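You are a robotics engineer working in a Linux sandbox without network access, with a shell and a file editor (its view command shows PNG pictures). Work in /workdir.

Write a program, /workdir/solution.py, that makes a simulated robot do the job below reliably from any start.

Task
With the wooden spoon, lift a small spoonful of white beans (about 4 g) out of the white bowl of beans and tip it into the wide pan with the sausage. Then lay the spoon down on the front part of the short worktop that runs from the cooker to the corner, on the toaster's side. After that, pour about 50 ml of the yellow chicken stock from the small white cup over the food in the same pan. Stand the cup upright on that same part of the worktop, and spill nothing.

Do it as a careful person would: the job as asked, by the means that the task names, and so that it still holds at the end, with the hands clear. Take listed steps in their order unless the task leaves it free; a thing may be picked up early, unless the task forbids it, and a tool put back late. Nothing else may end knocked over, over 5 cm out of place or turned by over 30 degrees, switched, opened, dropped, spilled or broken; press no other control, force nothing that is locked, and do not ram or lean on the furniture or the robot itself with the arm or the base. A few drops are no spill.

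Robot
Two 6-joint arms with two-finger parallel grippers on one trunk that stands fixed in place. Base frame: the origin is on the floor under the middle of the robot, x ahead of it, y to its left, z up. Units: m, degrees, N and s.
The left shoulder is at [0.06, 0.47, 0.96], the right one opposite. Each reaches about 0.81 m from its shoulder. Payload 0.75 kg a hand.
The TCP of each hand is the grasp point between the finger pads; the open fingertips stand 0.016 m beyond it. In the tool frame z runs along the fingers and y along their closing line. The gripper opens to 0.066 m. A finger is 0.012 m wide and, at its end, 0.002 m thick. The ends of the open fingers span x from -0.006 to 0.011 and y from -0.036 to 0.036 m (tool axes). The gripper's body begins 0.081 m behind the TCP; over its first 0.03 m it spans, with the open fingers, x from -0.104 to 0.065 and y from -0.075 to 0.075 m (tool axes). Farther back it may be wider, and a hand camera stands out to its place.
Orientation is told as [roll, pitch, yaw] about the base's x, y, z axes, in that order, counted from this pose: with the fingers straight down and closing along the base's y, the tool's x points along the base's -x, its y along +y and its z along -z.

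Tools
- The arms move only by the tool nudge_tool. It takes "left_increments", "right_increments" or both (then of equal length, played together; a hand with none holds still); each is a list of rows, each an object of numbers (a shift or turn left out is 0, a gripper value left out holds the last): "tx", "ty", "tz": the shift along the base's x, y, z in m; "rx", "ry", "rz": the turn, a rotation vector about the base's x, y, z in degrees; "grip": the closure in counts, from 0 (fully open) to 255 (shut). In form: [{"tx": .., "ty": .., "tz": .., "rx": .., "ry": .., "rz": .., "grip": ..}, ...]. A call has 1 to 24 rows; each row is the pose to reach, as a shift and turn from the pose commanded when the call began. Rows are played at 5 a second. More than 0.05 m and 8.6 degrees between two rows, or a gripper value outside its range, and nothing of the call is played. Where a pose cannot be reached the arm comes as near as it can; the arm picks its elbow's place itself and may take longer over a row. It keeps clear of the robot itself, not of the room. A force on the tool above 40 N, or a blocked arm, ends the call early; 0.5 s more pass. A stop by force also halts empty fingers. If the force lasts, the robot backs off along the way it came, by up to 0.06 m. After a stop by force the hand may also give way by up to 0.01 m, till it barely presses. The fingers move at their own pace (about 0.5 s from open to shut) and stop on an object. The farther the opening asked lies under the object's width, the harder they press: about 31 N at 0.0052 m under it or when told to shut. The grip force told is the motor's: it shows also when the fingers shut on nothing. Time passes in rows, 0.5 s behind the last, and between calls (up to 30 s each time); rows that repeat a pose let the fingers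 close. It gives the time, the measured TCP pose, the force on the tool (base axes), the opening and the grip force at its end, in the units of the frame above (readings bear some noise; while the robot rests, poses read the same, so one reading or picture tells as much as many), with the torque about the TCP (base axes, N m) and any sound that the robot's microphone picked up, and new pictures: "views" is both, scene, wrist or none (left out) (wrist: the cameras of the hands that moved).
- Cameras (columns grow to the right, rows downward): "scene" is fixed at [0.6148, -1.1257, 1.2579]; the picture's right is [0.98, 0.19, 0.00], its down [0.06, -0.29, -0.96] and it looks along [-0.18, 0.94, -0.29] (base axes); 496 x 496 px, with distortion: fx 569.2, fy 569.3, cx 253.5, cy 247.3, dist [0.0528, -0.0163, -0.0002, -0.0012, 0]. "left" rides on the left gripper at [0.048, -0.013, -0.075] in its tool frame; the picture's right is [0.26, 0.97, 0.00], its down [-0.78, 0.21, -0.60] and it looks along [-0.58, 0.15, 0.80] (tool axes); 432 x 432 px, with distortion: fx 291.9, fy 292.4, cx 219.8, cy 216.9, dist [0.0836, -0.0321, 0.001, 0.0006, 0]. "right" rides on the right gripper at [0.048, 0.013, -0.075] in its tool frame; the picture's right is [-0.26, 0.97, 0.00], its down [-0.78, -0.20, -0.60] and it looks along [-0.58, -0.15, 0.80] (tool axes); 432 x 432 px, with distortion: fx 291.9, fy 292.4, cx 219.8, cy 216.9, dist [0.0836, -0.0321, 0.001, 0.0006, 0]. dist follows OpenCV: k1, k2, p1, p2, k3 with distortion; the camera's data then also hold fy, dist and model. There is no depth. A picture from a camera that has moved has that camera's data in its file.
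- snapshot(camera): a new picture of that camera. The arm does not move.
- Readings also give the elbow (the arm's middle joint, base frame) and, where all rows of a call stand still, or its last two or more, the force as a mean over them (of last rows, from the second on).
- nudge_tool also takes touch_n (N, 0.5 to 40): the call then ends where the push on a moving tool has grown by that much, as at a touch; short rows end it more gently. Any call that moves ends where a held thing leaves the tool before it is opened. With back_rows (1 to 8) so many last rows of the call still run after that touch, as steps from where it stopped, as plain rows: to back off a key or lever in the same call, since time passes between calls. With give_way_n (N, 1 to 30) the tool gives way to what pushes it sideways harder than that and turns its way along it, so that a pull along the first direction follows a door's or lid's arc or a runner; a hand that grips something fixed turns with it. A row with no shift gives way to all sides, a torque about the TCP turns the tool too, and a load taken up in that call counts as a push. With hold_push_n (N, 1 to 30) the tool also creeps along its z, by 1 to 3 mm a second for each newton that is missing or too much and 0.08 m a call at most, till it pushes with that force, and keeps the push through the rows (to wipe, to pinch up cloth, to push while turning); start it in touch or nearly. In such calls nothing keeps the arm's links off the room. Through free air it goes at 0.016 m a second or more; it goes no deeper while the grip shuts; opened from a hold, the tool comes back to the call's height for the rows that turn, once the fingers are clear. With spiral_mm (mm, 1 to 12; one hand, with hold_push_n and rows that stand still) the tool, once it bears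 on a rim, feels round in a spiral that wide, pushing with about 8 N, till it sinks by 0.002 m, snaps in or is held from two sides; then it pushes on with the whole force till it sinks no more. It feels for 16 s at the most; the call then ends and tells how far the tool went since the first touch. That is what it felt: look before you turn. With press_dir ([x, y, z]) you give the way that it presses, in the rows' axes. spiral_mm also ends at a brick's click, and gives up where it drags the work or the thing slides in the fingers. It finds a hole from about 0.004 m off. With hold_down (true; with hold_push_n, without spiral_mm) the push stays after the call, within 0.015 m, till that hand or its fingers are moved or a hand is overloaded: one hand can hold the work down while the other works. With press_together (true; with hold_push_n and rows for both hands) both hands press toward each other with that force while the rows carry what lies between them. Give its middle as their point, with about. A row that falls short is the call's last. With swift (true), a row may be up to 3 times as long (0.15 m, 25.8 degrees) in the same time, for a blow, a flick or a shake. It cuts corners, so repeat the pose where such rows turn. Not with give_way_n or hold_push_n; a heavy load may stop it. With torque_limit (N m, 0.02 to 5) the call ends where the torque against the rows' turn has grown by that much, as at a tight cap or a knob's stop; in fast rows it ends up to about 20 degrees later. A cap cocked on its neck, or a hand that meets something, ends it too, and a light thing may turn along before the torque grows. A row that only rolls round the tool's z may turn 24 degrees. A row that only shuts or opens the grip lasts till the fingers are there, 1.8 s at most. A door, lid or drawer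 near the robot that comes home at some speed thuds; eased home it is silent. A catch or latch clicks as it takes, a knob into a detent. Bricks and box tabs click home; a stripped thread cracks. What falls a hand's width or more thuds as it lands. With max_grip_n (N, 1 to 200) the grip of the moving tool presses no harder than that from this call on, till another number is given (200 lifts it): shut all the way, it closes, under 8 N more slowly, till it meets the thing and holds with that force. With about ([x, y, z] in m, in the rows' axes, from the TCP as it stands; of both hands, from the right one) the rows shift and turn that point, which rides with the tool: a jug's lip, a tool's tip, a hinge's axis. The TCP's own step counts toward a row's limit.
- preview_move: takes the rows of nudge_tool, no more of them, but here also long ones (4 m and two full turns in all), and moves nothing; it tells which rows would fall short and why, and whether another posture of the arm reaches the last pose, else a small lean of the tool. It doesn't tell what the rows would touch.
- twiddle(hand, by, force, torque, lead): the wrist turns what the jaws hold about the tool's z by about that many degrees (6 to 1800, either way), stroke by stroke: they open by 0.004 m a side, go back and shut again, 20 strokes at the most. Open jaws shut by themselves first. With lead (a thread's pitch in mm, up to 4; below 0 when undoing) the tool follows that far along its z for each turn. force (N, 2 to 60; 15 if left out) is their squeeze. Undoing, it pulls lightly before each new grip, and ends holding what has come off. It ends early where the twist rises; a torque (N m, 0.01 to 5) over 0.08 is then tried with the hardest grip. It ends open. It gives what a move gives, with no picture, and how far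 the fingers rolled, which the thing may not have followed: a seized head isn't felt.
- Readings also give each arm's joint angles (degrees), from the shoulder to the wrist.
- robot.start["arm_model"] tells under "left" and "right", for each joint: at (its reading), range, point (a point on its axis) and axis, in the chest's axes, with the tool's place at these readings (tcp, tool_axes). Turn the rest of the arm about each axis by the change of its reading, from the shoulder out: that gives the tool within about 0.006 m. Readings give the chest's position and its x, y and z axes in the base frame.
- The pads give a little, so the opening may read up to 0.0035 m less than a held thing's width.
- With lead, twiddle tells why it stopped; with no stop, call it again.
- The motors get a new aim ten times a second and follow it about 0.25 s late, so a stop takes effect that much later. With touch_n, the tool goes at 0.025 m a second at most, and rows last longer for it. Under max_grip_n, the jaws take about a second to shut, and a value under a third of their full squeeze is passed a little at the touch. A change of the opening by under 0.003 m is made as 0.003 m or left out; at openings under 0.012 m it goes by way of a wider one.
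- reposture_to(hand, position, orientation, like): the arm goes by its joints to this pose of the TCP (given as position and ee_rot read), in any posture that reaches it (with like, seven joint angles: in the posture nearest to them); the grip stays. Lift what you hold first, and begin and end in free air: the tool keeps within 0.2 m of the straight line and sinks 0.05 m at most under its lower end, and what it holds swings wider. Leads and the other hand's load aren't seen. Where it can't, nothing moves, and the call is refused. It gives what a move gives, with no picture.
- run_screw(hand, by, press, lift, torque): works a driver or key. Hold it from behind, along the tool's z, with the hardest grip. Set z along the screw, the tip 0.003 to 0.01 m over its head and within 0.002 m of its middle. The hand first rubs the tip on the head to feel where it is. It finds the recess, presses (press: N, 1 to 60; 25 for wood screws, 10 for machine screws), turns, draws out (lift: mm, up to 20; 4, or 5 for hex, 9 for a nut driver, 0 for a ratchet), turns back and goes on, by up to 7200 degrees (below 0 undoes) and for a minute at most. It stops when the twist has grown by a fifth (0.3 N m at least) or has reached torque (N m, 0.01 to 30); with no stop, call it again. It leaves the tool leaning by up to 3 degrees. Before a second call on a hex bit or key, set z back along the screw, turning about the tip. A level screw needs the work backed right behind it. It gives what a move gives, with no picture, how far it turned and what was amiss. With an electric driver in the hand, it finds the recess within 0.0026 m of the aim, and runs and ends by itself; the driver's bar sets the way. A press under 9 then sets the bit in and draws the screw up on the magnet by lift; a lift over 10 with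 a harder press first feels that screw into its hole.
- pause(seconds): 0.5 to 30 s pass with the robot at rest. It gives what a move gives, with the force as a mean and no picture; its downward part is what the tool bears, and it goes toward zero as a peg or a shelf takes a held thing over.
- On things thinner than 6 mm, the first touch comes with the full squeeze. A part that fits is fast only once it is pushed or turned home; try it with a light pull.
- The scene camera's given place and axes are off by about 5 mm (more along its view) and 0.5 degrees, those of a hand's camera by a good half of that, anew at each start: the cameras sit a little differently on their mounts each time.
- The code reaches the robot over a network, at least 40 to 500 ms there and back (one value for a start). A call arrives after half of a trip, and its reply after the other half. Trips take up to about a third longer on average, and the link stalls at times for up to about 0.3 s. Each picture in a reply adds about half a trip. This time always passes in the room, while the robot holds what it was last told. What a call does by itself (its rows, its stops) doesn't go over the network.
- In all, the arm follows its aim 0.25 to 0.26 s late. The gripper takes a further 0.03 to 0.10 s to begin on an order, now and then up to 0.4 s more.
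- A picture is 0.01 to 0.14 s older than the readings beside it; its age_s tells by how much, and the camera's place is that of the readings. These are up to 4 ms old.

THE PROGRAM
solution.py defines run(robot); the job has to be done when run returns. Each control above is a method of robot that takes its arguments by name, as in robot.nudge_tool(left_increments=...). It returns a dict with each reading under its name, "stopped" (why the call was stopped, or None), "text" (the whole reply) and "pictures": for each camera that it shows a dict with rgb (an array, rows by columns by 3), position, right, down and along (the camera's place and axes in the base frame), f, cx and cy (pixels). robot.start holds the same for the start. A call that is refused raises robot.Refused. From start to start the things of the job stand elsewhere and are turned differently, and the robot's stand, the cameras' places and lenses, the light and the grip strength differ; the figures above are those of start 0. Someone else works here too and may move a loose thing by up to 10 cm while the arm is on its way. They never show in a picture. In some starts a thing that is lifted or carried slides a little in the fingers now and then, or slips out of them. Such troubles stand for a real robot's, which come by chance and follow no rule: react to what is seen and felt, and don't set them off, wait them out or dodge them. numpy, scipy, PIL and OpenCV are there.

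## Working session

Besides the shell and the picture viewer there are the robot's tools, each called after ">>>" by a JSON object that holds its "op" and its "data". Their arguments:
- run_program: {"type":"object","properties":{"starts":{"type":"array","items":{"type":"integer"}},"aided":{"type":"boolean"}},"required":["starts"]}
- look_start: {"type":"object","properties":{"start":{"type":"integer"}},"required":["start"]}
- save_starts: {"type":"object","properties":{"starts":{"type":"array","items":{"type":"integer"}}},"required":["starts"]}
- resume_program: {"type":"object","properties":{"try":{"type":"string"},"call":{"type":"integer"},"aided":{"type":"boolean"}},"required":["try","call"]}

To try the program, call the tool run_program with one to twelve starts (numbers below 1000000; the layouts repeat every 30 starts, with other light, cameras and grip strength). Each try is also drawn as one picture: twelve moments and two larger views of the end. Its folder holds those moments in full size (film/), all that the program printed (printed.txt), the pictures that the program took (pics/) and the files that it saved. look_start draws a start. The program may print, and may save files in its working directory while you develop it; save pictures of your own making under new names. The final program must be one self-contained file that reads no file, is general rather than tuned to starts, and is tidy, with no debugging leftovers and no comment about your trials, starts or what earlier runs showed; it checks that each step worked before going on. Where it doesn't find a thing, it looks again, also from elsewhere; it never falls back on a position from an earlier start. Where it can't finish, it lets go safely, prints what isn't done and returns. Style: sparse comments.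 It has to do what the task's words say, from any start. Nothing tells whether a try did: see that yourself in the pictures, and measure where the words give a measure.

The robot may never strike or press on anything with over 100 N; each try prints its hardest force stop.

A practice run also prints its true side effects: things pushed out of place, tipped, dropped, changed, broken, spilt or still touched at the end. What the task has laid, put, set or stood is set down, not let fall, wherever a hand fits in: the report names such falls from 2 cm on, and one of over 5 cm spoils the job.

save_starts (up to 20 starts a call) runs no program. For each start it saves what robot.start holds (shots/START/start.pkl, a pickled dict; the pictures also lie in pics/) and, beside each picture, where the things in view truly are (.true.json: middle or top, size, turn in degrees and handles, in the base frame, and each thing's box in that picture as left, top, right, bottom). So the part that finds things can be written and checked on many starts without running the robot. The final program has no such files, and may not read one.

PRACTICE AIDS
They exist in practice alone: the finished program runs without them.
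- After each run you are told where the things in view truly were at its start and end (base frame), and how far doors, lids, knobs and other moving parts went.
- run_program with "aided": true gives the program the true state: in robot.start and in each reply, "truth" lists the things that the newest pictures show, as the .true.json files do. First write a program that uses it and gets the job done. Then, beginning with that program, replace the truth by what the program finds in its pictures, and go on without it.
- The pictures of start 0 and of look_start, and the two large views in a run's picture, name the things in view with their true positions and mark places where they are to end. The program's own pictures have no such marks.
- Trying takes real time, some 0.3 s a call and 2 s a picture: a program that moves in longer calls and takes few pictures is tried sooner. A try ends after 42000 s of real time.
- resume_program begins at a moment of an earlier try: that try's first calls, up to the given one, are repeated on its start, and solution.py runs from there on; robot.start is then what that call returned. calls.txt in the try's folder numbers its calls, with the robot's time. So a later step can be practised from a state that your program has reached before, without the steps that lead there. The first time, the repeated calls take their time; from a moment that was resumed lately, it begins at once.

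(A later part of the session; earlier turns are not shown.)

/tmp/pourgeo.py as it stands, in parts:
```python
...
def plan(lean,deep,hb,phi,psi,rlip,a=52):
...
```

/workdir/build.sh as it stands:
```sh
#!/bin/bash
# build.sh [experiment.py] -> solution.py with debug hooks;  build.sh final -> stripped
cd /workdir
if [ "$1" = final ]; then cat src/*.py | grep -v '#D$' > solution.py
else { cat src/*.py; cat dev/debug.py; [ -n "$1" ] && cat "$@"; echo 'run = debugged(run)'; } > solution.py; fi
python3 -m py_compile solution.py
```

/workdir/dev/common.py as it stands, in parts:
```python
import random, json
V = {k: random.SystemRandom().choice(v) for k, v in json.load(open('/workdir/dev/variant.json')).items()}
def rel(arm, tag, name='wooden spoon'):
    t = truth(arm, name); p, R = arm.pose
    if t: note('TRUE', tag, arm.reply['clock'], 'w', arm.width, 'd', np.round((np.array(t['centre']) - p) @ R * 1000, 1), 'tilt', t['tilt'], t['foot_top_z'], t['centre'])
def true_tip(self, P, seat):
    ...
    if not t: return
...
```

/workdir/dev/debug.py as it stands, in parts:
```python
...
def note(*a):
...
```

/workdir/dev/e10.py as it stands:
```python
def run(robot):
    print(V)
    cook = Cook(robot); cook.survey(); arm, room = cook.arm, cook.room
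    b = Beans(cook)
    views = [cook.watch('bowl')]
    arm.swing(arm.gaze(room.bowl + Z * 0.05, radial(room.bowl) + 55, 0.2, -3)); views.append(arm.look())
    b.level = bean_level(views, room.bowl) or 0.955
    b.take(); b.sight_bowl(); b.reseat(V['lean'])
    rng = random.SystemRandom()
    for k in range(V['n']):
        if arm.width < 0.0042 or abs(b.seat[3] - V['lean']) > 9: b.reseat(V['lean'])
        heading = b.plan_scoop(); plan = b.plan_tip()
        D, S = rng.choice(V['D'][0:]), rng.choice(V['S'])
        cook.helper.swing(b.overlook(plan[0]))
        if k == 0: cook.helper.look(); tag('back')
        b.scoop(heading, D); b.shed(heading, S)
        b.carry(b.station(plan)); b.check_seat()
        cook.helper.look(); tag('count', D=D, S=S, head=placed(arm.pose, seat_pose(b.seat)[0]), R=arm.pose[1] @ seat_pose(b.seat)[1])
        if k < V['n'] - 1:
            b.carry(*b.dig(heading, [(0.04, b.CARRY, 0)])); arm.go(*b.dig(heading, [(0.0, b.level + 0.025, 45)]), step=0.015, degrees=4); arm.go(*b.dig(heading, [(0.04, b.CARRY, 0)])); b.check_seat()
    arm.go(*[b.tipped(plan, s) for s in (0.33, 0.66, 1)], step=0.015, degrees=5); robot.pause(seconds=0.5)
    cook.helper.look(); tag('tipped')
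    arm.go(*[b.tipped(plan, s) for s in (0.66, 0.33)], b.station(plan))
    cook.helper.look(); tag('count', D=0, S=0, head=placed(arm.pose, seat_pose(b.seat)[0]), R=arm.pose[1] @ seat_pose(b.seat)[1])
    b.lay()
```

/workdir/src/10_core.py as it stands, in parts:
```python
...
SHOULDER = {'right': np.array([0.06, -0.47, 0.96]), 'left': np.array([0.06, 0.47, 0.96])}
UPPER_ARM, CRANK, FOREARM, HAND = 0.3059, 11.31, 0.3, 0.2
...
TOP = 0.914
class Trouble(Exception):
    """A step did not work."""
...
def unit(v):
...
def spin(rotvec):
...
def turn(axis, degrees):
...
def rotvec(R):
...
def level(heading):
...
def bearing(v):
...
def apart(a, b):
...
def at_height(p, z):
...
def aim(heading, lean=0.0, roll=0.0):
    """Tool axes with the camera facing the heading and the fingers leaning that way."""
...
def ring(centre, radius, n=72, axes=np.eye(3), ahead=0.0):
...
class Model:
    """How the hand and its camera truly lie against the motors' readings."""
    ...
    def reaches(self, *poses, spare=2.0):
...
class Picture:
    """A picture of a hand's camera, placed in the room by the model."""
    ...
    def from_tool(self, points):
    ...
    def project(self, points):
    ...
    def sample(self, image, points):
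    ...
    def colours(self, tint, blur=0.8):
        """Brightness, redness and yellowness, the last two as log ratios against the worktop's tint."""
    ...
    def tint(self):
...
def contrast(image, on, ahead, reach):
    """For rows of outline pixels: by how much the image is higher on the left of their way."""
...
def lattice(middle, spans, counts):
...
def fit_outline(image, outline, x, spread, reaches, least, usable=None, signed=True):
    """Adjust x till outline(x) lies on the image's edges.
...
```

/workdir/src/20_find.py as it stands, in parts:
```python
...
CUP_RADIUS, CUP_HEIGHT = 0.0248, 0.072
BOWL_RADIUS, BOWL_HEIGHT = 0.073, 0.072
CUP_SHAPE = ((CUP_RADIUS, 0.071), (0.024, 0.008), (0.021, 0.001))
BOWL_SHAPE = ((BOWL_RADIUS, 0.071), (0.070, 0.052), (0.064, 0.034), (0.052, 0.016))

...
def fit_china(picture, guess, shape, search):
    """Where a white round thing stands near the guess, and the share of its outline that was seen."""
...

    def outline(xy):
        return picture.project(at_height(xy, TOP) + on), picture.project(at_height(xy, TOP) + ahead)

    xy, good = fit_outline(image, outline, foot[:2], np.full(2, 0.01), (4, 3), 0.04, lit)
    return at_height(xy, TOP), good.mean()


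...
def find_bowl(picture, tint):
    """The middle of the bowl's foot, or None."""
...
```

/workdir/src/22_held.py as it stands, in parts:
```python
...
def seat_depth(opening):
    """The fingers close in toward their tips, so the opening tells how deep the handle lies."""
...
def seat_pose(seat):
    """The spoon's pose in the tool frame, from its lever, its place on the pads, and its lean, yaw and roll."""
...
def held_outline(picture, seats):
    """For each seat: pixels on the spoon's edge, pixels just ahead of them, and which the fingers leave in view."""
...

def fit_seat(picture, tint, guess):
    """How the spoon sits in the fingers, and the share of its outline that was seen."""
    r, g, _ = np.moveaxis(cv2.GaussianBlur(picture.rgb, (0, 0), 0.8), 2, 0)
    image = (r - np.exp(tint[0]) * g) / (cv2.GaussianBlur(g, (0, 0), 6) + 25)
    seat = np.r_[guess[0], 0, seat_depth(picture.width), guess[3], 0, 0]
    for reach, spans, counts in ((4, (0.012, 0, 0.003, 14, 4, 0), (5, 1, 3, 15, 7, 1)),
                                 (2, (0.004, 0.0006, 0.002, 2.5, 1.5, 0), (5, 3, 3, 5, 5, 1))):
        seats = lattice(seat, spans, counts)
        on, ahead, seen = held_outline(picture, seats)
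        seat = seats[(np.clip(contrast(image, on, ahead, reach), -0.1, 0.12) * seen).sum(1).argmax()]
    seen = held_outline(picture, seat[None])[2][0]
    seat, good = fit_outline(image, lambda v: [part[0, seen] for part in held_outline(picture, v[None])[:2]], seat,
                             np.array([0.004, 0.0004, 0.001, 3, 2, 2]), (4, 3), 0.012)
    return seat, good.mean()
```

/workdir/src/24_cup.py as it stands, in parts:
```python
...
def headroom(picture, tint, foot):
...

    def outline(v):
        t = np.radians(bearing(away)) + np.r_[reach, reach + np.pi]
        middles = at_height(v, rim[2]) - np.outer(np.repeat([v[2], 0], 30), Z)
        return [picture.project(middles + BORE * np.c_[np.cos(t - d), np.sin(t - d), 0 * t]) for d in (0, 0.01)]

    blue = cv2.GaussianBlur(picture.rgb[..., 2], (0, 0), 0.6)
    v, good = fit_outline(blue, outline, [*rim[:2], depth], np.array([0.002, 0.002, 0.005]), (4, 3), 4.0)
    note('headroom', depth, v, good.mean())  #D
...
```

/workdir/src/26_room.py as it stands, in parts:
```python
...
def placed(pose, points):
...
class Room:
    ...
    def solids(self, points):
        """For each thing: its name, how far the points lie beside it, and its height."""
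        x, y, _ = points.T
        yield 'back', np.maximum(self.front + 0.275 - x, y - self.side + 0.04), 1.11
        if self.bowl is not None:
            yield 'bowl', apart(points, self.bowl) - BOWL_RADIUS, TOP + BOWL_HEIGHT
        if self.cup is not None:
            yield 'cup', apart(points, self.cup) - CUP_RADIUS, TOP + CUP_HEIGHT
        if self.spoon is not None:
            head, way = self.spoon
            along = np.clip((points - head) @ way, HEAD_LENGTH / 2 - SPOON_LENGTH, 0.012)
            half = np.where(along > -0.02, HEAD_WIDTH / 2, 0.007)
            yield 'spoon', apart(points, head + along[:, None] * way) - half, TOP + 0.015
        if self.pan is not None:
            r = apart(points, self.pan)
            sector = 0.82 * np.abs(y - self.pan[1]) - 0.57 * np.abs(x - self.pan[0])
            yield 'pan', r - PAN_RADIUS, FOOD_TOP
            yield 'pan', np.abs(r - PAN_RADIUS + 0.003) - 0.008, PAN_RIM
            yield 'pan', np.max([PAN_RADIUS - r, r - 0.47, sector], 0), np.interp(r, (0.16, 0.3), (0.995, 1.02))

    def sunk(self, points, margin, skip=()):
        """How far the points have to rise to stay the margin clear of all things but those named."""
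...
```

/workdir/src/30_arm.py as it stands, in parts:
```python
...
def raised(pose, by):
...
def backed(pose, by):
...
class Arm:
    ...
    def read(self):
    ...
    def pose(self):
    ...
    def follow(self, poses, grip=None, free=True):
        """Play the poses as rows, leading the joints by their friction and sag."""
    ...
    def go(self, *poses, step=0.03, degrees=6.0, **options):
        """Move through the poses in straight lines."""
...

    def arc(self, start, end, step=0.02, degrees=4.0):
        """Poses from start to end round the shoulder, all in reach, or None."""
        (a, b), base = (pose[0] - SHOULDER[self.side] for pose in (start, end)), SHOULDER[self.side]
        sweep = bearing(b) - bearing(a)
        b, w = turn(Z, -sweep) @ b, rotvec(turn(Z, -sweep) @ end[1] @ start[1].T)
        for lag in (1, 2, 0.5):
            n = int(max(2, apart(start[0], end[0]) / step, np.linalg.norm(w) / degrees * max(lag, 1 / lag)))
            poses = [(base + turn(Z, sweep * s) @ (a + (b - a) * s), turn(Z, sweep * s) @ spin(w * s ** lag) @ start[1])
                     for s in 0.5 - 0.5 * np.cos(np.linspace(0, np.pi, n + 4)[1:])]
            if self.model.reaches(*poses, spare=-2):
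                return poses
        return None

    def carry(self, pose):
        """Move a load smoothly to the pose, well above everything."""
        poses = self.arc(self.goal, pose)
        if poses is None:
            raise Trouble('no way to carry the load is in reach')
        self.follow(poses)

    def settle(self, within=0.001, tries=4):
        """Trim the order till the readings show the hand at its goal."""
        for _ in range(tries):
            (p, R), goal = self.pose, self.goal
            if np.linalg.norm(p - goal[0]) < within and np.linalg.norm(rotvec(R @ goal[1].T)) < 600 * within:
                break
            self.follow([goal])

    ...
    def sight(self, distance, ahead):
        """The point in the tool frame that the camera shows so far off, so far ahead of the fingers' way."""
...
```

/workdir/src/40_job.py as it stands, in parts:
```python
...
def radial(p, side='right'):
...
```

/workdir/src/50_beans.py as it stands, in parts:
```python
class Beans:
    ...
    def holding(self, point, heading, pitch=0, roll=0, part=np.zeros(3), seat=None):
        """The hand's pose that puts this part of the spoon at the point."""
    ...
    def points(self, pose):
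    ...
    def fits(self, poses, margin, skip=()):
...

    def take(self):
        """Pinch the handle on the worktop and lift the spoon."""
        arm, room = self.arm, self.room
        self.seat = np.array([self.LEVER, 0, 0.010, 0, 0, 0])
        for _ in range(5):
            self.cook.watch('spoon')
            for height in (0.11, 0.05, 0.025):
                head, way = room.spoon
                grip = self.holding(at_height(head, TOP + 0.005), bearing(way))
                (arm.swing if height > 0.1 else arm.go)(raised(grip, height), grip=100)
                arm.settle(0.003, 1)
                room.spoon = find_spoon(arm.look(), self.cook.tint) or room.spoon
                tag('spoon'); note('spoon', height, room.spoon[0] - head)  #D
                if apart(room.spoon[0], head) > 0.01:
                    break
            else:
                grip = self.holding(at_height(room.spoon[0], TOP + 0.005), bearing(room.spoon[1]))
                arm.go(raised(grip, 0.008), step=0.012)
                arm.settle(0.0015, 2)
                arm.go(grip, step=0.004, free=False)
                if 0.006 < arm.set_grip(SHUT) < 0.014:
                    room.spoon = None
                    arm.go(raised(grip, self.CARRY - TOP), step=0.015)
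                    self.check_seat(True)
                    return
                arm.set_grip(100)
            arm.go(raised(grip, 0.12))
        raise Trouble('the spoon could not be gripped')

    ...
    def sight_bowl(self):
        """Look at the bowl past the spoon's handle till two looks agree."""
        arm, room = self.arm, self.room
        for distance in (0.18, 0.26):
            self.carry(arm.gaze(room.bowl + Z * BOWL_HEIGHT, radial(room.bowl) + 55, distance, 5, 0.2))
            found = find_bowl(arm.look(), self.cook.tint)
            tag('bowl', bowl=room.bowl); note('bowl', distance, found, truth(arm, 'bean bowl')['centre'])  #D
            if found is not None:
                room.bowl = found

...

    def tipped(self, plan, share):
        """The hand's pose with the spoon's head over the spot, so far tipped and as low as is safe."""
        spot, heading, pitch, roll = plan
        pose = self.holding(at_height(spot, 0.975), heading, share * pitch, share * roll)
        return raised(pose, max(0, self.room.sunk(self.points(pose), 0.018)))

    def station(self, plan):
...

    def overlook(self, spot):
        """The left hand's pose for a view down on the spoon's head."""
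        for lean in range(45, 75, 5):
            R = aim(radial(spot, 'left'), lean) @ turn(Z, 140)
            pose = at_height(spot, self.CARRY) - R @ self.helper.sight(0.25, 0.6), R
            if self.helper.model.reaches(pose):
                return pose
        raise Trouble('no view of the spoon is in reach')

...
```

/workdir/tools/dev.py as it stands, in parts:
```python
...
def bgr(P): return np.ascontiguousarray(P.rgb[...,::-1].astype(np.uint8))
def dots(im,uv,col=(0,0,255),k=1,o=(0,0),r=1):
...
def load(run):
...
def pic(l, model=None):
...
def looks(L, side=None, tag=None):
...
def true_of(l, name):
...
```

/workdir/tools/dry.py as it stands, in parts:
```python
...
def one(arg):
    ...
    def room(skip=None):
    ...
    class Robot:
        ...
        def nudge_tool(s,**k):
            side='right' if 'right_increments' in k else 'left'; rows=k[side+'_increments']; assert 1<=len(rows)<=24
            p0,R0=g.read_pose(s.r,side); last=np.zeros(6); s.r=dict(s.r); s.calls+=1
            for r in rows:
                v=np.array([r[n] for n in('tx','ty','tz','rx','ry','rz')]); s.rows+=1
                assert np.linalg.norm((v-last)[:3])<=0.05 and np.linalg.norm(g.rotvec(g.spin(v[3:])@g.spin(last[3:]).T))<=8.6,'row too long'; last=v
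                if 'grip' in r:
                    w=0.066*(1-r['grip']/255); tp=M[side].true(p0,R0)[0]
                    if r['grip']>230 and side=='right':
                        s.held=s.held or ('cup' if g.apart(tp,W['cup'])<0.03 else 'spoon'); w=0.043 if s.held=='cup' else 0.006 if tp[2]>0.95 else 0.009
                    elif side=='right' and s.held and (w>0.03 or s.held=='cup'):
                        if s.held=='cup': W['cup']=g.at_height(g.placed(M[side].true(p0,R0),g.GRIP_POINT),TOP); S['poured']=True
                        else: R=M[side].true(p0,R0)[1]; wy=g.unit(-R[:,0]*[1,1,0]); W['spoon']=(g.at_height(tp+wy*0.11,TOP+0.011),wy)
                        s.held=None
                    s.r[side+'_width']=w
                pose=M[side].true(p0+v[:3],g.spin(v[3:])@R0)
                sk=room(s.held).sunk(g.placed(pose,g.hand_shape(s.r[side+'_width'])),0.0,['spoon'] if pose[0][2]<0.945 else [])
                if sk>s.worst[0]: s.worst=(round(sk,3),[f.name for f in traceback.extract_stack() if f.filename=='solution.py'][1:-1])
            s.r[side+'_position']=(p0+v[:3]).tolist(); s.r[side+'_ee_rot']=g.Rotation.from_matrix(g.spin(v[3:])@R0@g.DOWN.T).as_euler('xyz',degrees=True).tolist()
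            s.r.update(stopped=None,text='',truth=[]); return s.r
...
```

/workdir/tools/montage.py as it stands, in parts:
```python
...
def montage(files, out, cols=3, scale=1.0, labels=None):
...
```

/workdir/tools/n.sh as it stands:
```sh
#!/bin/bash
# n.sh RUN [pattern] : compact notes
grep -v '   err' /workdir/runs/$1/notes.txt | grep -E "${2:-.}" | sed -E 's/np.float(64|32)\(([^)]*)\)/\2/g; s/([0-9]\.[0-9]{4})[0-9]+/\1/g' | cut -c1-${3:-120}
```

```bash
cd /workdir && python3 - <<'E'
s=open('src/30_arm.py').read()
old=s[s.index("    def arc(self"):s.index("    def settle(self")]
new='''    def carry(self, pose, clear=lambda pose: True):
        """Move a load smoothly round the shoulder to the pose, in as low a bow as leaves each pose clear."""
        start, base = self.goal, SHOULDER[self.side]
        a, b = (backed(end, HAND)[0] - base for end in (start, pose))
        sweep, reach = bearing(b) - bearing(a), max(np.linalg.norm(a), np.linalg.norm(b), 0.555)
        b, w = turn(Z, -sweep) @ b, rotvec(turn(Z, -sweep) @ pose[1] @ start[1].T)
        for bow, tuck, lag in product(np.arange(0, 0.13, 0.02), (0, 0.04, 0.08), (1, 2, 0.5)):
            span = apart(start[0], pose[0]) + abs(start[0] - pose[0])[2] + 2 * bow + tuck
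            poses, n = [], int(max(span / 0.02, np.linalg.norm(w) / 4 * max(lag, 1 / lag)))
            for s in 0.5 - 0.5 * np.cos(np.linspace(0, np.pi, n + 4)[1:]):
                wrist = a + (b - a) * s + (Z * bow - level(bearing(a)) * tuck) * np.sin(np.pi * s)
                wrist[:2] *= min(1, np.sqrt(max(reach ** 2 - wrist[2] ** 2, 0.01)) / np.hypot(*wrist[:2]))
                R = turn(Z, sweep * s) @ spin(w * s ** lag) @ start[1]
                poses.append(backed((base + turn(Z, sweep * s) @ wrist, R), -HAND))
            if self.model.reaches(*poses, spare=-2) and all(map(clear, poses)):
                return self.follow(poses)
        raise Trouble('there is no free way to carry the load')

'''
open('src/30_arm.py','w').write(s.replace(old,new))
s=open('src/50_beans.py').read()
old=s[s.index("    def carry(self"):s.index("    def take(self")]
new='''    def carry(self, pose):
        self.arm.carry(pose, lambda passed: self.room.sunk(self.points(passed), 0.01) <= 0)

'''
s=s.replace(old,new)
old=s[s.index("    def tipped(self"):s.index("    def overlook(self")]
new='''    def station(self):
        """The place over the pan, as near its middle as the level spoon gets, where the beans are counted."""
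        out = radial(self.room.pan)
        for back in np.arange(0.02, 0.2, 0.01):
            spot = at_height(self.room.pan - level(out) * back, self.CARRY)
            if self.arm.model.reaches(self.holding(spot, out), spare=3):
                return spot
        raise Trouble('the pan is out of reach')

    def plan_tip(self, station):
        """Poses that turn the spoon over, low above the food."""
        pan, plans = self.room.pan, []
        out, shares = radial(pan), np.linspace(0.125, 1, 8)
        for aside, pitch, side in product((0, 20, 40), (0, 15, 30), (1, -1)):
            for back in np.arange(0, 0.111, 0.01):
                way = at_height(pan - level(out) * back, 0.97) - station
                poses = [self.holding(station + way * s, out - side * aside * s, pitch * s, side * 70 * s) for s in shares]
                poses = [raised(pose, max(0, self.room.sunk(self.points(pose), 0.018))) for pose in poses]
                heads = np.array([placed(pose, seat_pose(self.seat)[0]) for pose in poses[3:]])
                if self.arm.model.reaches(*poses) and apart(heads, pan).max() < 0.125:
                    plans.append((heads[:, 2].mean() + 0.5 * apart(heads, pan).mean() + 0.0002 * aside, poses, (aside, pitch, side, back, heads[:, 2].mean())))
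                    break
        if not plans:
            raise Trouble('the pan is out of reach')
        note('TIP', np.round(min(plans, key=lambda plan: plan[0])[2], 2).tolist())  #D
        return min(plans, key=lambda plan: plan[0])[1]

'''
s=s.replace(old,new)
open('src/50_beans.py','w').write(s)
s=open('dev/e10.py').read()
s=s.replace("plan = b.plan_tip()","spot = b.station()").replace("b.overlook(plan[0])","b.overlook(spot)").replace("b.carry(b.station(plan))","b.carry(b.holding(spot, radial(spot)))")
s=s.replace("    arm.go(*[b.tipped(plan, s) for s in (0.33, 0.66, 1)], step","    poses = b.plan_tip(spot); arm.go(*poses, step").replace("arm.go(*[b.tipped(plan, s) for s in (0.66, 0.33)], b.station(plan))","arm.go(*poses[::-1], b.holding(spot, radial(spot)), degrees=8)")
s=s.replace("[(0.0, b.level + 0.025, 45)]","[(-0.015, b.level + 0.02, 44)]")
open('dev/e10.py','w').write(s)
s=open('tools/dry.py').read()
s=s.replace("['spoon'] if pose[0][2]<0.945 else [])","['spoon'] if pose[0][2]<0.945 else ['bowl'] if g.apart(pose[0],W['bowl'])<0.045 else [])")
s=s.replace("s.worst=(round(sk,3)","s.worst=(round(float(sk),3)")
open('tools/dry.py','w').write(s)
E
./build.sh dev/common.py dev/e10.py && time OMP_NUM_THREADS=1 python3 tools/dry.py 'range(30)' '[0]' 'TIP' | cut -c1-200
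```

```text
0,2,4,5,7,9,12,13,14,15,16,20,23,25,28 Trouble('there is no free way to carry the load') [('sight_bowl', 992), ('carry', 943), ('carry', 798)]  
1,27 ok   TIP [40.0, 15.0, -1.0, 0.07, 1.01]
3 ok   TIP [40.0, 15.0, -1.0, 0.03, 1.01]
6,26 ok   TIP [20.0, 30.0, 1.0, 0.0, 0.99]
8,11 ok   TIP [40.0, 15.0, 1.0, 0.0, 1.01]
10 ok   TIP [20.0, 15.0, 1.0, 0.05, 1.01]
17,22 ok   TIP [20.0, 15.0, 1.0, 0.0, 1.01]
18,19 ok   TIP [40.0, 15.0, -1.0, 0.04, 1.01]
21 ok   TIP [0.0, 30.0, 1.0, 0.0, 0.99]
24 ok   TIP [40.0, 15.0, -1.0, 0.07, 1.02]
29 ok   TIP [40.0, 15.0, 1.0, 0.01, 1.01]
30 runs 15 bad; rows 314.0 calls 68.0
real	0m13.667s
user	0m26.254s
sys	0m0.441s
```

```bash
cd /workdir && python3 - <<'E'
s=open('src/50_beans.py').read()
old=s[s.index("        for distance in (0.18, 0.26):"):s.index("            found = find_bowl(")]
new='''        for distance in (0.18, 0.26):
            target = room.bowl + Z * BOWL_HEIGHT
            poses = [(target - R @ arm.sight(distance, 0.2), R) for lean in range(5, 50, 5) for R in (aim(75, lean), aim(60, lean), aim(45, lean), aim(90, lean))]
            self.carry(next(pose for pose in poses if self.fits([pose], 0.012)))
'''
s=s.replace(old,new)
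open('src/50_beans.py','w').write(s)
E
./build.sh dev/common.py dev/e10.py && time OMP_NUM_THREADS=1 python3 tools/dry.py 'range(30)' '[0]' 'TIP' | cut -c1-200
```

```text
0 ok   TIP [40.0, 15.0, 1.0, 0.06, 1.01]
1,27 ok   TIP [40.0, 15.0, -1.0, 0.07, 1.01]
2,3,5,12 ok   TIP [40.0, 15.0, -1.0, 0.03, 1.01]
4,21 ok   TIP [0.0, 30.0, 1.0, 0.0, 0.99]
6,26 ok   TIP [20.0, 30.0, 1.0, 0.0, 0.99]
7,9,13,18,19 ok   TIP [40.0, 15.0, -1.0, 0.04, 1.01]
8,11 ok   TIP [40.0, 15.0, 1.0, 0.0, 1.01]
10 ok   TIP [20.0, 15.0, 1.0, 0.05, 1.01]
14 ok   TIP [40.0, 15.0, 1.0, 0.02, 1.01]
15 ok   TIP [40.0, 15.0, -1.0, 0.06, 1.02]
16 ok   TIP [40.0, 15.0, -1.0, 0.06, 1.01]
17,20 ok   TIP [20.0, 15.0, 1.0, 0.0, 1.01]
22 Trouble('there is no free way to carry the load') [('sight_bowl', 994), ('carry', 943), ('carry', 798)]  
23 ok   TIP [40.0, 15.0, -1.0, 0.05, 1.01]
24 ok   TIP [40.0, 15.0, -1.0, 0.07, 1.02]
25 ok   TIP [40.0, 0.0, -1.0, 0.01, 1.03]
28 ok   TIP [40.0, 30.0, 1.0, 0.0, 0.99]
29 ok   TIP [40.0, 15.0, 1.0, 0.01, 1.01]
30 runs 1 bad; rows 524.0 calls 96.0
real	0m16.300s
user	0m30.797s
sys	0m0.509s
```

```bash
cd /workdir && sed -i 's/(0, 0.04, 0.08), (1, 2, 0.5))/(0, 0.04, 0.08, 0.12), (1, 0.5, 2))/' src/30_arm.py && python3 - <<'E'
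s=open('src/26_room.py').read()
s=s.replace("        if self.bowl is not None:","        yield 'robot', apart(points, SHOULDER['right']) - 0.07, 1.3\n        if self.bowl is not None:",1)
open('src/26_room.py','w').write(s)
E
echo '{"extra":[0],"rate":[2.0],"lean":[15],"n":[4],"D":[[0.022,0.027]],"S":[[15,20,25]]}' > dev/variant.json
./build.sh dev/common.py dev/e10.py && OMP_NUM_THREADS=1 python3 tools/dry.py '[22,15,28,10]' '[0]' | cut -c1-200
```

```text
22 Trouble('there is no free way to carry the load') [('sight_bowl', 995), ('carry', 944), ('carry', 799)]  
4 runs 1 bad; rows 697.0 calls 112.0
```

>>> {"op": "run_program", "data": {"starts": [4], "aided": true}}

```text
start 4: the program ran to its end; ended at 203 s after 105 calls; force stops 0; side effects: wooden spoon is still touched; picture: runs/018_start4/film.png
truly, at the start (base frame, m): wooden spoon middle [0.352, -0.402, 0.92], turned 93.0 degrees; bean bowl middle [0.478, -0.49, 0.95], turned -90.0 degrees; saute pan middle [0.316, -0.006, 0.967], turned -171.0 degrees; short worktop top [0.47, -0.44, 0.914], turned -90.0 degrees; small white cup middle [0.499, -0.281, 0.95], turned -155.0 degrees; phone middle [0.375, 0.645, 0.918], turned -72.0 degrees; saucepan middle [0.626, 0.47, 0.992], turned 142.0 degrees; toaster cancel button middle [0.595, -0.518, 0.952], slid to -0.0 (shut 0.0, open 0.002)
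truly, at the end (base frame, m): wooden spoon middle [0.368, -0.687, 1.032], turned 61.0 degrees; bean bowl middle [0.478, -0.49, 0.95], turned -90.0 degrees; saute pan middle [0.316, -0.006, 0.967], turned -171.0 degrees; short worktop top [0.47, -0.44, 0.914], turned -90.0 degrees; small white cup middle [0.499, -0.281, 0.95], turned -155.0 degrees; toaster browning dial middle [0.583, -0.577, 0.952], turned to 100.0 degrees (shut 0.0, open 250.0); toaster cancel button middle [0.595, -0.518, 0.952], slid to -0.0 (shut 0.0, open 0.002); toaster lever middle [0.696, -0.562, 1.04], slid to -0.0 (shut 0.0, open 0.076); microwave time dial middle [0.54, 0.15, 1.487], turned to 0.0 degrees (shut 0.0, open 240.0); toaster middle [0.727, -0.567, 1.009], turned -98.0 degrees; gadget drawer middle [0.521, -0.418, 0.786], slid to 0.0 (shut 0.0, open 0.38); measuring cup middle [0.15, -1.022, 0.97], turned -90.0 degrees; rear right ring knob middle [0.832, 0.038, 1.135], turned to 0.0 degrees (shut 0.0, open 165.0); oven dial middle [0.83, 0.134, 1.135], turned to 0.0 degrees (shut 0.0, open 260.0); front right ring knob middle [0.832, -0.036, 1.135], turned to 0.0 degrees (shut 0.0, open 165.0); cube salt shaker middle [0.676, -0.383, 0.933], turned -86.0 degrees
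truly, parts that move: toaster cancel button slides from 0 (shut) to 2 (open) mm: -0 at the start, -0 to -0 on the way, -0 at the end; toaster browning dial turns from 0 (shut) to 250 (open) degrees: 100 at the start, 100 to 100 on the way, 100 at the end; gadget drawer slides from 0 (shut) to 380 (open) mm: 0 at the start, 0 to 0 on the way, 0 at the end; toaster lever slides from 0 (shut) to 76 (open) mm: -0 at the start, -0 to -0 on the way, -0 at the end; oven dial turns from 0 (shut) to 260 (open) degrees: 0 at the start, 0 to 0 on the way, 0 at the end; rear right ring knob turns from 0 (shut) to 165 (open) degrees: 0 at the start, 0 to 0 on the way, 0 at the end; front right ring knob turns from 0 (shut) to 165 (open) degrees: 0 at the start, 0 to 0 on the way, 0 at the end; microwave time dial turns from 0 (shut) to 240 (open) degrees: 0 at the start, 0 to 0 on the way, 0 at the end
{'extra': 0, 'rate': 2.0, 'lean': 15, 'n': 4, 'D': [0.022, 0.027], 'S': [15, 20, 25]}
CRASH 
    raise Trouble('there is no free way to carry the load')
<run_path>.Trouble: there is no free way to carry the load
```

```bash
cd /workdir && tools/n.sh 018_start4 '' 130 | tail -n +5 | grep -v '^  ' | head -60; cat > /tmp/cnt.py <<'E'
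exec(open('/workdir/tools/dev.py').read())
import sys
ims=[];lab=[]
for run in sys.argv[2:]:
    L=load(run)
    for l in looks(L):
        if l.get('tag') in sys.argv[1].split(','):
            ims.append(bgr(pic(l))); lab.append(f"{run[4:]} {l['tag']} {l.get('D','')} {l.get('S','')}")
montage(ims,'/workdir/view/a.png',4,0.75,lab)
E
python3 /tmp/cnt.py bowl,back,count 018_start4
```

```text
[20] bowl None
[22] bowl [ 0.4764 -0.503   0.914 ]
[24] bowl None
[26] bowl None
[28] bowl [ 0.476  -0.5028  0.914 ]
[30] bean level 0.9530 0.9459
[32] spoon (array([ 0.349 , -0.2852,  0.925 ]), array([-0.0361,  0.9993, -0.    ], dtype=float32))
[34] spoon (array([ 0.3493, -0.285 ,  0.925 ]), array([-0.0334,  0.9994, -0.    ], dtype=float32))
[36] spoon 0.11 [-0.0003  0.      0.    ]
[38] spoon 0.05 [0.     0.0007 0.    ]
[40] spoon 0.025 [-0.0002  0.0002  0.    ]
[45] seat True [ 0.103  -0.0005  0.007  -0.1028 -0.1951 -2.403 ] 0.7078 0.0093
[45] TIPERR fit [  5 -14   7] held [ 4 -7  4] pitch 0.7 0.0
[47] bowl 0.18 None [0.478, -0.49, 0.95]
[49] bowl 0.26 None [0.478, -0.49, 0.95]
[49] rest 0.02 65 0.015
[51] seat False [ 0.1039 -0.0006  0.0076 -0.066   0.0294  0.4294] 0.8444 0.0093
[51] TIPERR fit [  1 -16   4] held [  1 -17   4] pitch -0.0 -0.1
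[59] seat True [ 0.1139 -0.0009 -0.0051 14.86    0.4074  6.2934] 0.7558 0.0064
[59] TIPERR fit [ -1 -15   7] held [ -2 -18   2] pitch 1.5 0.1
[65] seat False [ 0.116  -0.0009 -0.0045 16.1179 -0.079   2.1317] 0.7209 0.0064
[65] TIPERR fit [  2 -11   2] held [ 1 -9  6] pitch 43.0 42.6
[70] seat False [  0.1374  -0.0015   0.0014   8.2526  -0.1791 -14.9248] 0.4583 0.0061
[70] TIPERR fit [ 14  11 -28] held [ -1  -8 -41] pitch -15.7 -6.2
[75] seat False [ 0.157  -0.0011 -0.0009  9.9217 -0.9528 -0.5179] 0.4303 0.0061
[75] TIPERR fit [ 37  23 -28] held [ 22  10 -25] pitch -9.6 0.9
[81] seat False [ 0.2149 -0.0022  0.0004 14.8533 -3.1449  3.3958] 0.7916 0.0061
[81] TIPERR fit [ 59  69 -52] held [ 21  26 -28] pitch -9.6 5.4
[85] seat False [ 0.2336 -0.0015 -0.0024 16.9231 -3.7344  0.3301] 0.5824 0.0061
[85] TIPERR fit [  36   36 -119] held [  28   31 -102] pitch 26.6 43.4
[89] seat False [ 0.219  -0.0006 -0.0054  4.0611 -0.4493  0.0001] 0.4157 0.0061
[89] TIPERR fit [45 80 15] held [ 68  92 -45] pitch -16.5 -12.3
[95] seat False [ 0.2091 -0.001  -0.0045 15.9211 -3.0444 -2.0148] 0.3820 0.0061
[95] TIPERR fit [ 72  55 -57] held [70 73 -5] pitch -5.9 10.5
[102] seat False [ 0.2169 -0.0016  0.     15.3092 -3.5548 -1.0716] 0.5652 0.0061
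[102] TIPERR fit [ 60  63 -64] held [50 77 -9] pitch -3.7 11.8
[103] Traceback (most recent call last):
<run_path>.Trouble: there is no free way to carry the load
```

View /workdir/view/a.png

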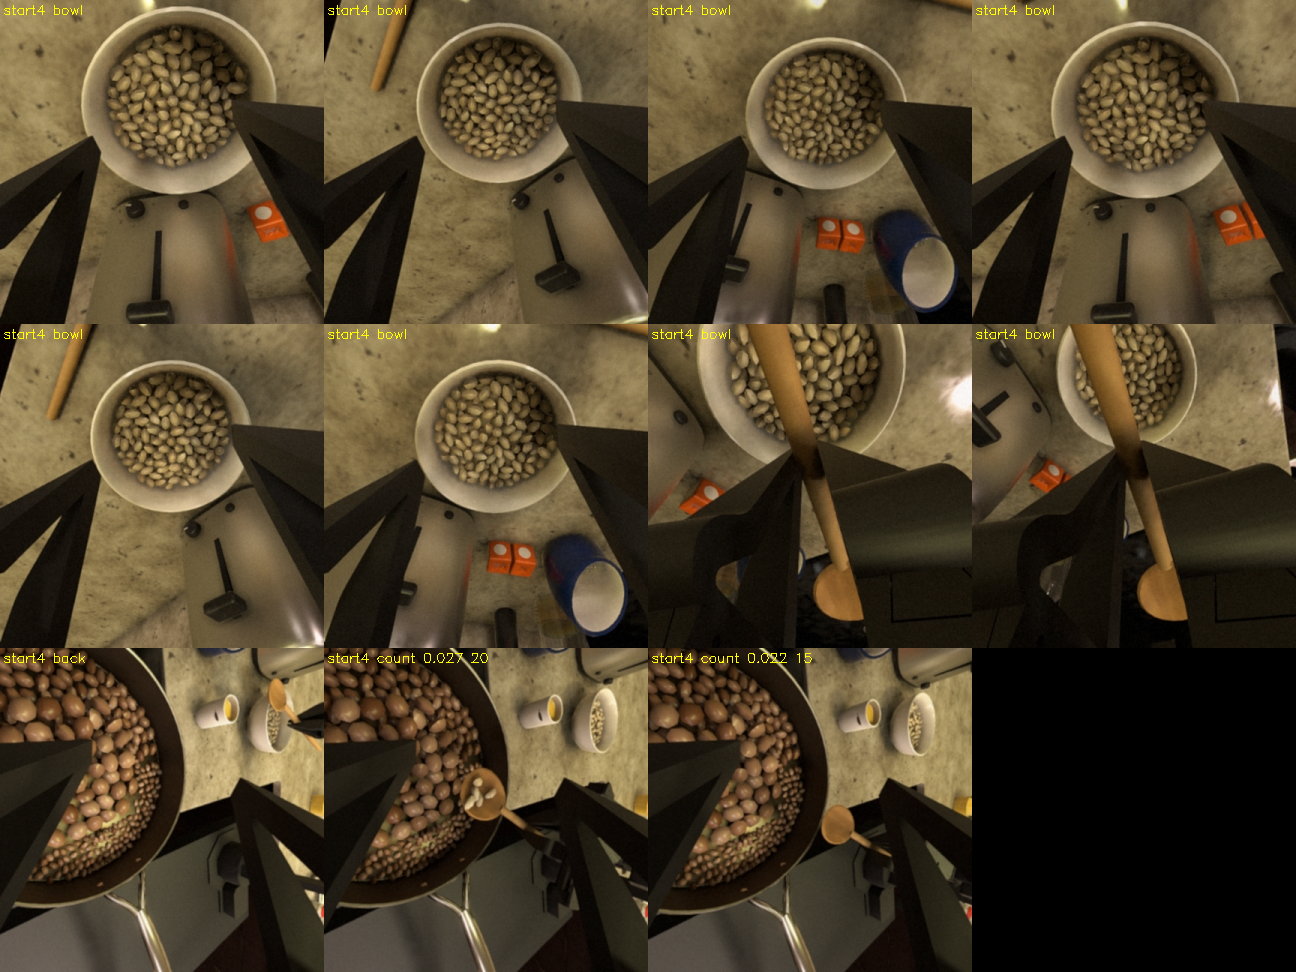

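```bash
cd /workdir && cat > /tmp/b.py <<'E'
exec(open('/workdir/tools/dev.py').read())
L=load('018_start4'); tint=Picture(L[0]['reply'],Model('right')).tint(); print(tint)
ims=[]
for l in looks(L,tag='bowl'):
    P=pic(l); light,red,yellow=P.colours(tint,1.5)
    b=np.array([0.476,-0.503,TOP]); f,s=fit_china(P,b,BOWL_SHAPE,0.03)
    w=ring(b+Z*0.066,0.067)[None]; m=ring(b+Z*0.04,0.02)[None]
    print(f,round(s,2),'wall',[np.percentile(P.sample(c,w),[20,50,80]).round(2) for c in (light/np.percentile(light,95),yellow)],'beans',[np.percentile(P.sample(c,m),[20,50,80]).round(2) for c in (light/np.percentile(light,95),red,yellow)])
for l in looks(L,tag='seat'):
    P=pic(l); ims.append(bgr(P)[100:,130:350])
montage(ims,'/workdir/view/a.png',6,0.9)
E
python3 /tmp/b.py
```

```text
[0.147 0.37 ]
[ 0.476 -0.502  0.914] 0.42 wall [array([0.65, 0.87, 1.06]), array([-0.13, -0.06,  0.07])] beans [array([0.51, 0.65, 0.87]), array([0.02, 0.04, 0.05]), array([0.05, 0.08, 0.13])]
[ 0.476 -0.501  0.914] 0.41 wall [array([0.6 , 0.83, 1.15]), array([-0.13, -0.03,  0.08])] beans [array([0.47, 0.63, 0.83]), array([0.01, 0.04, 0.06]), array([0.05, 0.09, 0.12])]
[ 0.476 -0.503  0.914] 0.5 wall [array([0.61, 0.93, 1.08]), array([-0.14, -0.04,  0.04])] beans [array([0.49, 0.61, 0.77]), array([0.01, 0.04, 0.05]), array([0.04, 0.09, 0.14])]
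[ 0.476 -0.502  0.914] 0.4 wall [array([0.59, 0.85, 1.06]), array([-0.13, -0.06,  0.07])] beans [array([0.52, 0.67, 0.89]), array([0.01, 0.04, 0.05]), array([0.06, 0.09, 0.12])]
[ 0.476 -0.501  0.914] 0.42 wall [array([0.53, 0.86, 1.14]), array([-0.13, -0.03,  0.08])] beans [array([0.51, 0.66, 0.86]), array([0.01, 0.04, 0.06]), array([0.05, 0.08, 0.14])]
[ 0.476 -0.503  0.914] 0.49 wall [array([0.62, 0.9 , 1.08]), array([-0.14, -0.04,  0.05])] beans [array([0.52, 0.63, 0.79]), array([0.02, 0.04, 0.05]), array([0.04, 0.08, 0.11])]
[ 0.476 -0.501  0.914] 0.24 wall [array([0.  , 0.55, 1.06]), array([-0.13,  0.  ,  0.08])] beans [array([0.53, 0.7 , 0.8 ]), array([0.03, 0.1 , 0.18]), array([0.1 , 0.21, 0.33])]
[ 0.476 -0.502  0.914] 0.44 wall [array([0.06, 0.75, 1.15]), array([-0.13,  0.  ,  0.08])] beans [array([0.55, 0.77, 0.91]), array([0.03, 0.09, 0.17]), array([0.09, 0.17, 0.31])]
```

View /workdir/view/a.png

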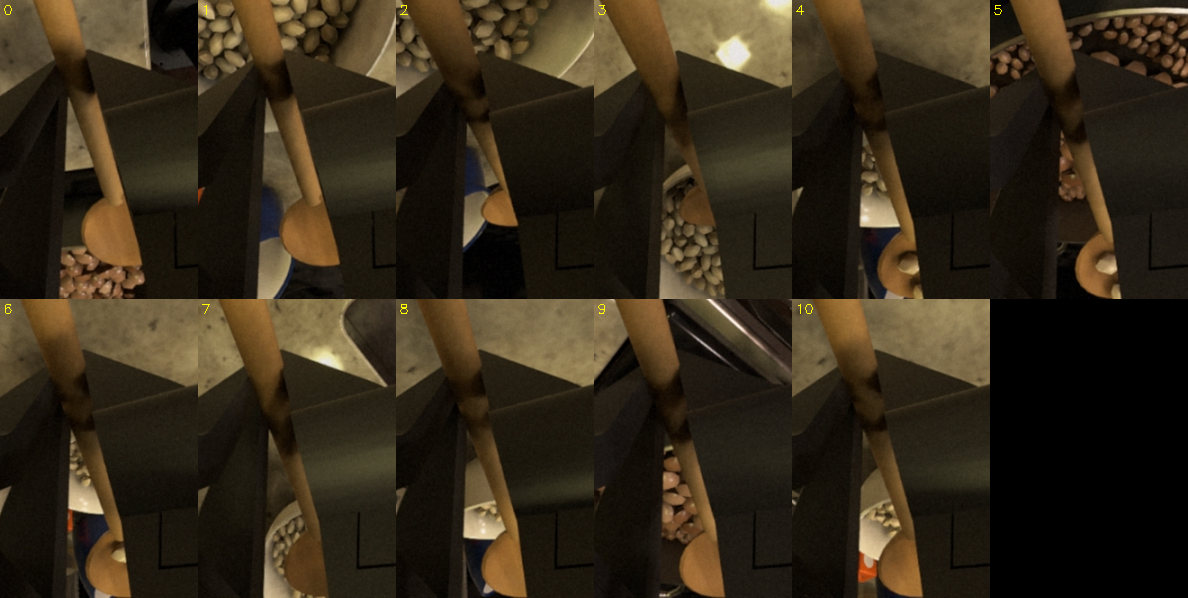

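```bash
cd /workdir && python3 - <<'E'
s=open('src/20_find.py').read()
s=s.replace('''    def outline(xy):
        return picture.project(at_height(xy, TOP) + on), picture.project(at_height(xy, TOP) + ahead)

    xy, good = fit_outline(image, outline, foot[:2], np.full(2, 0.01), (4, 3), 0.04, lit)
    return at_height(xy, TOP), good.mean()
''','''    def outline(v):
        return [picture.project(at_height(v, TOP) + points * [v[2], v[2], 1]) for points in (on, ahead)]

    v, good = fit_outline(image, outline, [*foot[:2], 1], np.array([0.01, 0.01, 0.005]), (4, 3), 0.04, lit)
    note('china', v, good.mean())  #X
    return at_height(v, TOP), good.mean()
''')
open('src/20_find.py','w').write(s)
s=open('src/22_held.py').read()
old=s[s.index("def fit_seat("):]
new='''def fit_seat(picture, tint, guess):
    """How the spoon sits in the fingers, and the share of its outline that was seen."""
    r, g, _ = np.moveaxis(cv2.GaussianBlur(picture.rgb, (0, 0), 0.8), 2, 0)
    image = (r - np.exp(tint[0]) * g) / (cv2.GaussianBlur(g, (0, 0), 6) + 25)
    seat = np.r_[0.11, 0, seat_depth(picture.width) - 0.002, 15, 0, 0]
    for reach, spans, counts in ((4, (0.024, 0, 0, 24, 3, 0), (9, 1, 1, 33, 5, 1)),
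                                 (2, (0.005, 0.0006, 0.002, 2.5, 1.2, 0), (5, 3, 3, 7, 5, 1))):
        seats = lattice(seat, spans, counts)
        on, ahead, seen = held_outline(picture, seats)
        score = (np.clip(contrast(image, on, ahead, reach), -0.1, 0.12) * seen).sum(1)
        seat = seats[(score - 20 * np.abs(seats[:, 0] - guess[0]) - 0.01 * np.abs(seats[:, 3] - guess[3])).argmax()]
    seen = held_outline(picture, seat[None])[2][0]
    seat, good = fit_outline(image, lambda v: [part[0, seen] for part in held_outline(picture, v[None])[:2]], seat,
                             np.array([0.001, 0.0003, 0.0005, 3, 2, 0.5]), (4, 3), 0.012)
    return seat, good.mean()
'''
open('src/22_held.py','w').write(s.replace(old,new))
E
sed -i 's/^for l in looks(L,tag=.seat.):/for l in []:/; s/^montage.*//' /tmp/b.py; python3 /tmp/b.py | grep china; sed -i '/#X$/d' src/20_find.py
cat > /tmp/seat.py <<'E'
exec(open('/workdir/tools/dev.py').read())
import sys
ims=[];lab=[]
for run in sys.argv[1:]:
    L=load(run); tint=Picture(L[0]['reply'],Model('right')).tint()
    guess=np.array([0.11,0,0,15,0,0.]); out=[]
    for l in looks(L,side='right'):
        if l.get('tag') not in ('empty','load','station','dumped','seat'): continue
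        P=pic(l); t=true_of(l,'wooden spoon')
        t0=time.time(); s,g=fit_seat(P,tint,guess); dt=time.time()-t0
        if g>0.4: guess=s
        c=np.array(t['centre']); d=unit(c-t['handles'][0]); e=-np.degrees(np.arcsin((P.hand[1]@seat_pose(s)[1])[2,0]))+np.degrees(np.arcsin(d[2]))
        dz=(P.from_tool(placed(seat_pose(s),X*0.0375))-(c+d*0.163))[2]
        out.append(f"L{s[0]*1000:.0f} a{s[3]:.0f} e{e:+.0f} z{dz*1000:+.0f} g{g*10:.0f}")
        if abs(e)>3 or g<0.5:
            im=bgr(P); on,ah,seen=held_outline(P,s[None]); dots(im,on[0][seen[0]]); ims.append(im[60:,130:350]); lab.append(out[-1])
    print(run,round(dt,2),' | '.join(out))
if ims: montage(ims[:12],'/workdir/view/a.png',6,0.9,lab)
E
python3 /tmp/seat.py 018_start4 010_start2 010_start3 010_start4 010_start7
```

```text
china [ 0.477 -0.502  1.016] 0.8
china [ 0.477 -0.502  1.018] 0.9111111111111111
china [ 0.477 -0.502  1.017] 0.8222222222222222
china [ 0.477 -0.502  1.018] 0.7888888888888889
china [ 0.477 -0.502  1.019] 0.8333333333333334
china [ 0.477 -0.502  1.016] 0.8111111111111111
china [ 0.477 -0.501  1.01 ] 0.4222222222222222
china [ 0.477 -0.502  1.015] 0.6444444444444445
018_start4 0.16 L103 a-0 e-1 z+7 g7 | L103 a-0 e-0 z+4 g8 | L114 a16 e-1 z+4 g7 | L115 a16 e-0 z+2 g8 | L130 a3 e+4 z-10 g6 | L139 a7 e+7 z-18 g4 | L111 a-1 e-1 z+3 g6 | L112 a-0 e-0 z+4 g7 | L110 a-1 e-1 z+3 g7 | L110 a-0 e+0 z+5 g5 | L122 a0 e+1 z-1 g7
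010_start2 0.17 L116 a20 e-1 z+2 g8 | L116 a21 e-0 z+3 g8 | L112 a21 e-0 z+4 g6 | L113 a23 e-0 z+2 g8 | L115 a23 e+0 z+1 g9 | L119 a27 e+0 z+1 g6 | L116 a34 e-1 z+1 g6 | L103 a41 e-3 z+8 g5 | L109 a28 e-23 z+55 g5 | L114 a36 e-2 z-1 g6 | L115 a39 e-2 z+1 g6 | L104 a37 e-4 z+6 g5 | L111 a37 e-5 z+2 g5 | L106 a36 e-3 z+3 g7 | L107 a36 e-4 z+3 g6 | L107 a37 e-3 z+7 g6
010_start3 0.16 L94 a18 e-3 z+5 g7 | L91 a20 e-1 z+3 g7 | L86 a20 e-0 z+6 g6 | L96 a21 e+1 z-7 g8 | L94 a20 e-0 z+2 g7 | L96 a20 e+0 z+4 g6 | L103 a18 e+0 z-9 g7 | L103 a16 e-2 z+1 g5 | L104 a17 e-0 z+5 g6 | L107 a14 e-2 z-12 g5 | L109 a15 e-1 z+2 g5 | L105 a12 e-3 z+2 g4 | L128 a12 e-2 z-26 g3 | L121 a11 e-3 z+2 g3 | L128 a12 e-2 z+4 g4 | L128 a12 e-2 z-27 g3
010_start4 0.16 L112 a20 e-1 z+4 g8 | L110 a12 e-0 z+1 g9 | L113 a11 e-1 z+5 g6 | L114 a12 e+0 z-1 g8 | L110 a11 e-1 z+3 g9 | L111 a11 e-1 z+6 g6 | L112 a12 e-0 z+4 g8 | L111 a11 e-0 z+3 g8 | L114 a11 e-2 z+6 g5 | L112 a12 e-0 z+2 g9 | L111 a11 e-1 z+2 g8 | L110 a11 e-0 z+4 g5 | L112 a12 e-1 z+4 g8 | L110 a7 e+0 z+0 g9 | L115 a8 e+0 z+5 g6 | L111 a8 e+0 z+3 g8
010_start7 0.17 L108 a20 e-1 z+4 g8 | L111 a20 e-0 z+3 g8 | L109 a29 e+8 z-25 g5 | L117 a20 e-1 z+3 g8 | L116 a18 e-1 z+3 g8 | L116 a17 e-2 z+3 g6 | L115 a16 e-2 z-1 g5 | L124 a15 e-2 z+3 g6 | L125 a15 e-2 z+5 g5 | L109 a14 e-3 z+3 g4 | L139 a12 e-4 z+4 g4 | L102 a10 e-6 z+4 g3 | L108 a11 e-6 z+8 g3 | L110 a12 e-5 z+2 g3 | L110 a11 e-5 z+5 g3 | L110 a10 e-6 z+5 g3
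```

```bash
cd /workdir && sed -i 's/^BOWL_RADIUS, BOWL_HEIGHT = 0.073/BOWL_RADIUS, BOWL_HEIGHT = 0.074/; s/(0.070, 0.052), (0.064, 0.034), (0.052, 0.016))/(0.071, 0.052), (0.065, 0.034), (0.053, 0.016))/' src/20_find.py && sed -i 's/score - 20 \* np.abs/score - 70 * np.abs/' src/22_held.py && python3 /tmp/seat.py 018_start4 010_start7 | cut -c1-420
```

```text
018_start4 0.14 L105 a0 e-0 z+6 g7 | L104 a-0 e-0 z+4 g8 | L115 a16 e-1 z+4 g7 | L114 a16 e-0 z+3 g8 | L130 a3 e+4 z-10 g6 | L139 a7 e+7 z-18 g4 | L124 a3 e+3 z-8 g7 | L115 a0 e-0 z+2 g7 | L110 a-1 e-1 z+3 g7 | L110 a-0 e+0 z+5 g5 | L113 a-1 e-1 z+3 g6
010_start7 0.18 L108 a20 e-0 z+4 g8 | L111 a20 e-0 z+3 g8 | L113 a20 e-0 z+4 g7 | L117 a20 e-1 z+3 g8 | L116 a18 e-1 z+3 g8 | L116 a17 e-2 z+3 g5 | L116 a16 e-2 z-2 g5 | L119 a15 e-2 z+4 g6 | L120 a15 e-2 z+5 g6 | L119 a21 e+4 z-20 g2 | L115 a11 e-5 z+4 g4 | L122 a12 e-4 z+3 g3 | L117 a11 e-6 z-1 g2 | L113 a12 e-5 z+3 g3 | L116 a14 e-3 z-1 g3 | L115 a11 e-5 z+1 g3
```

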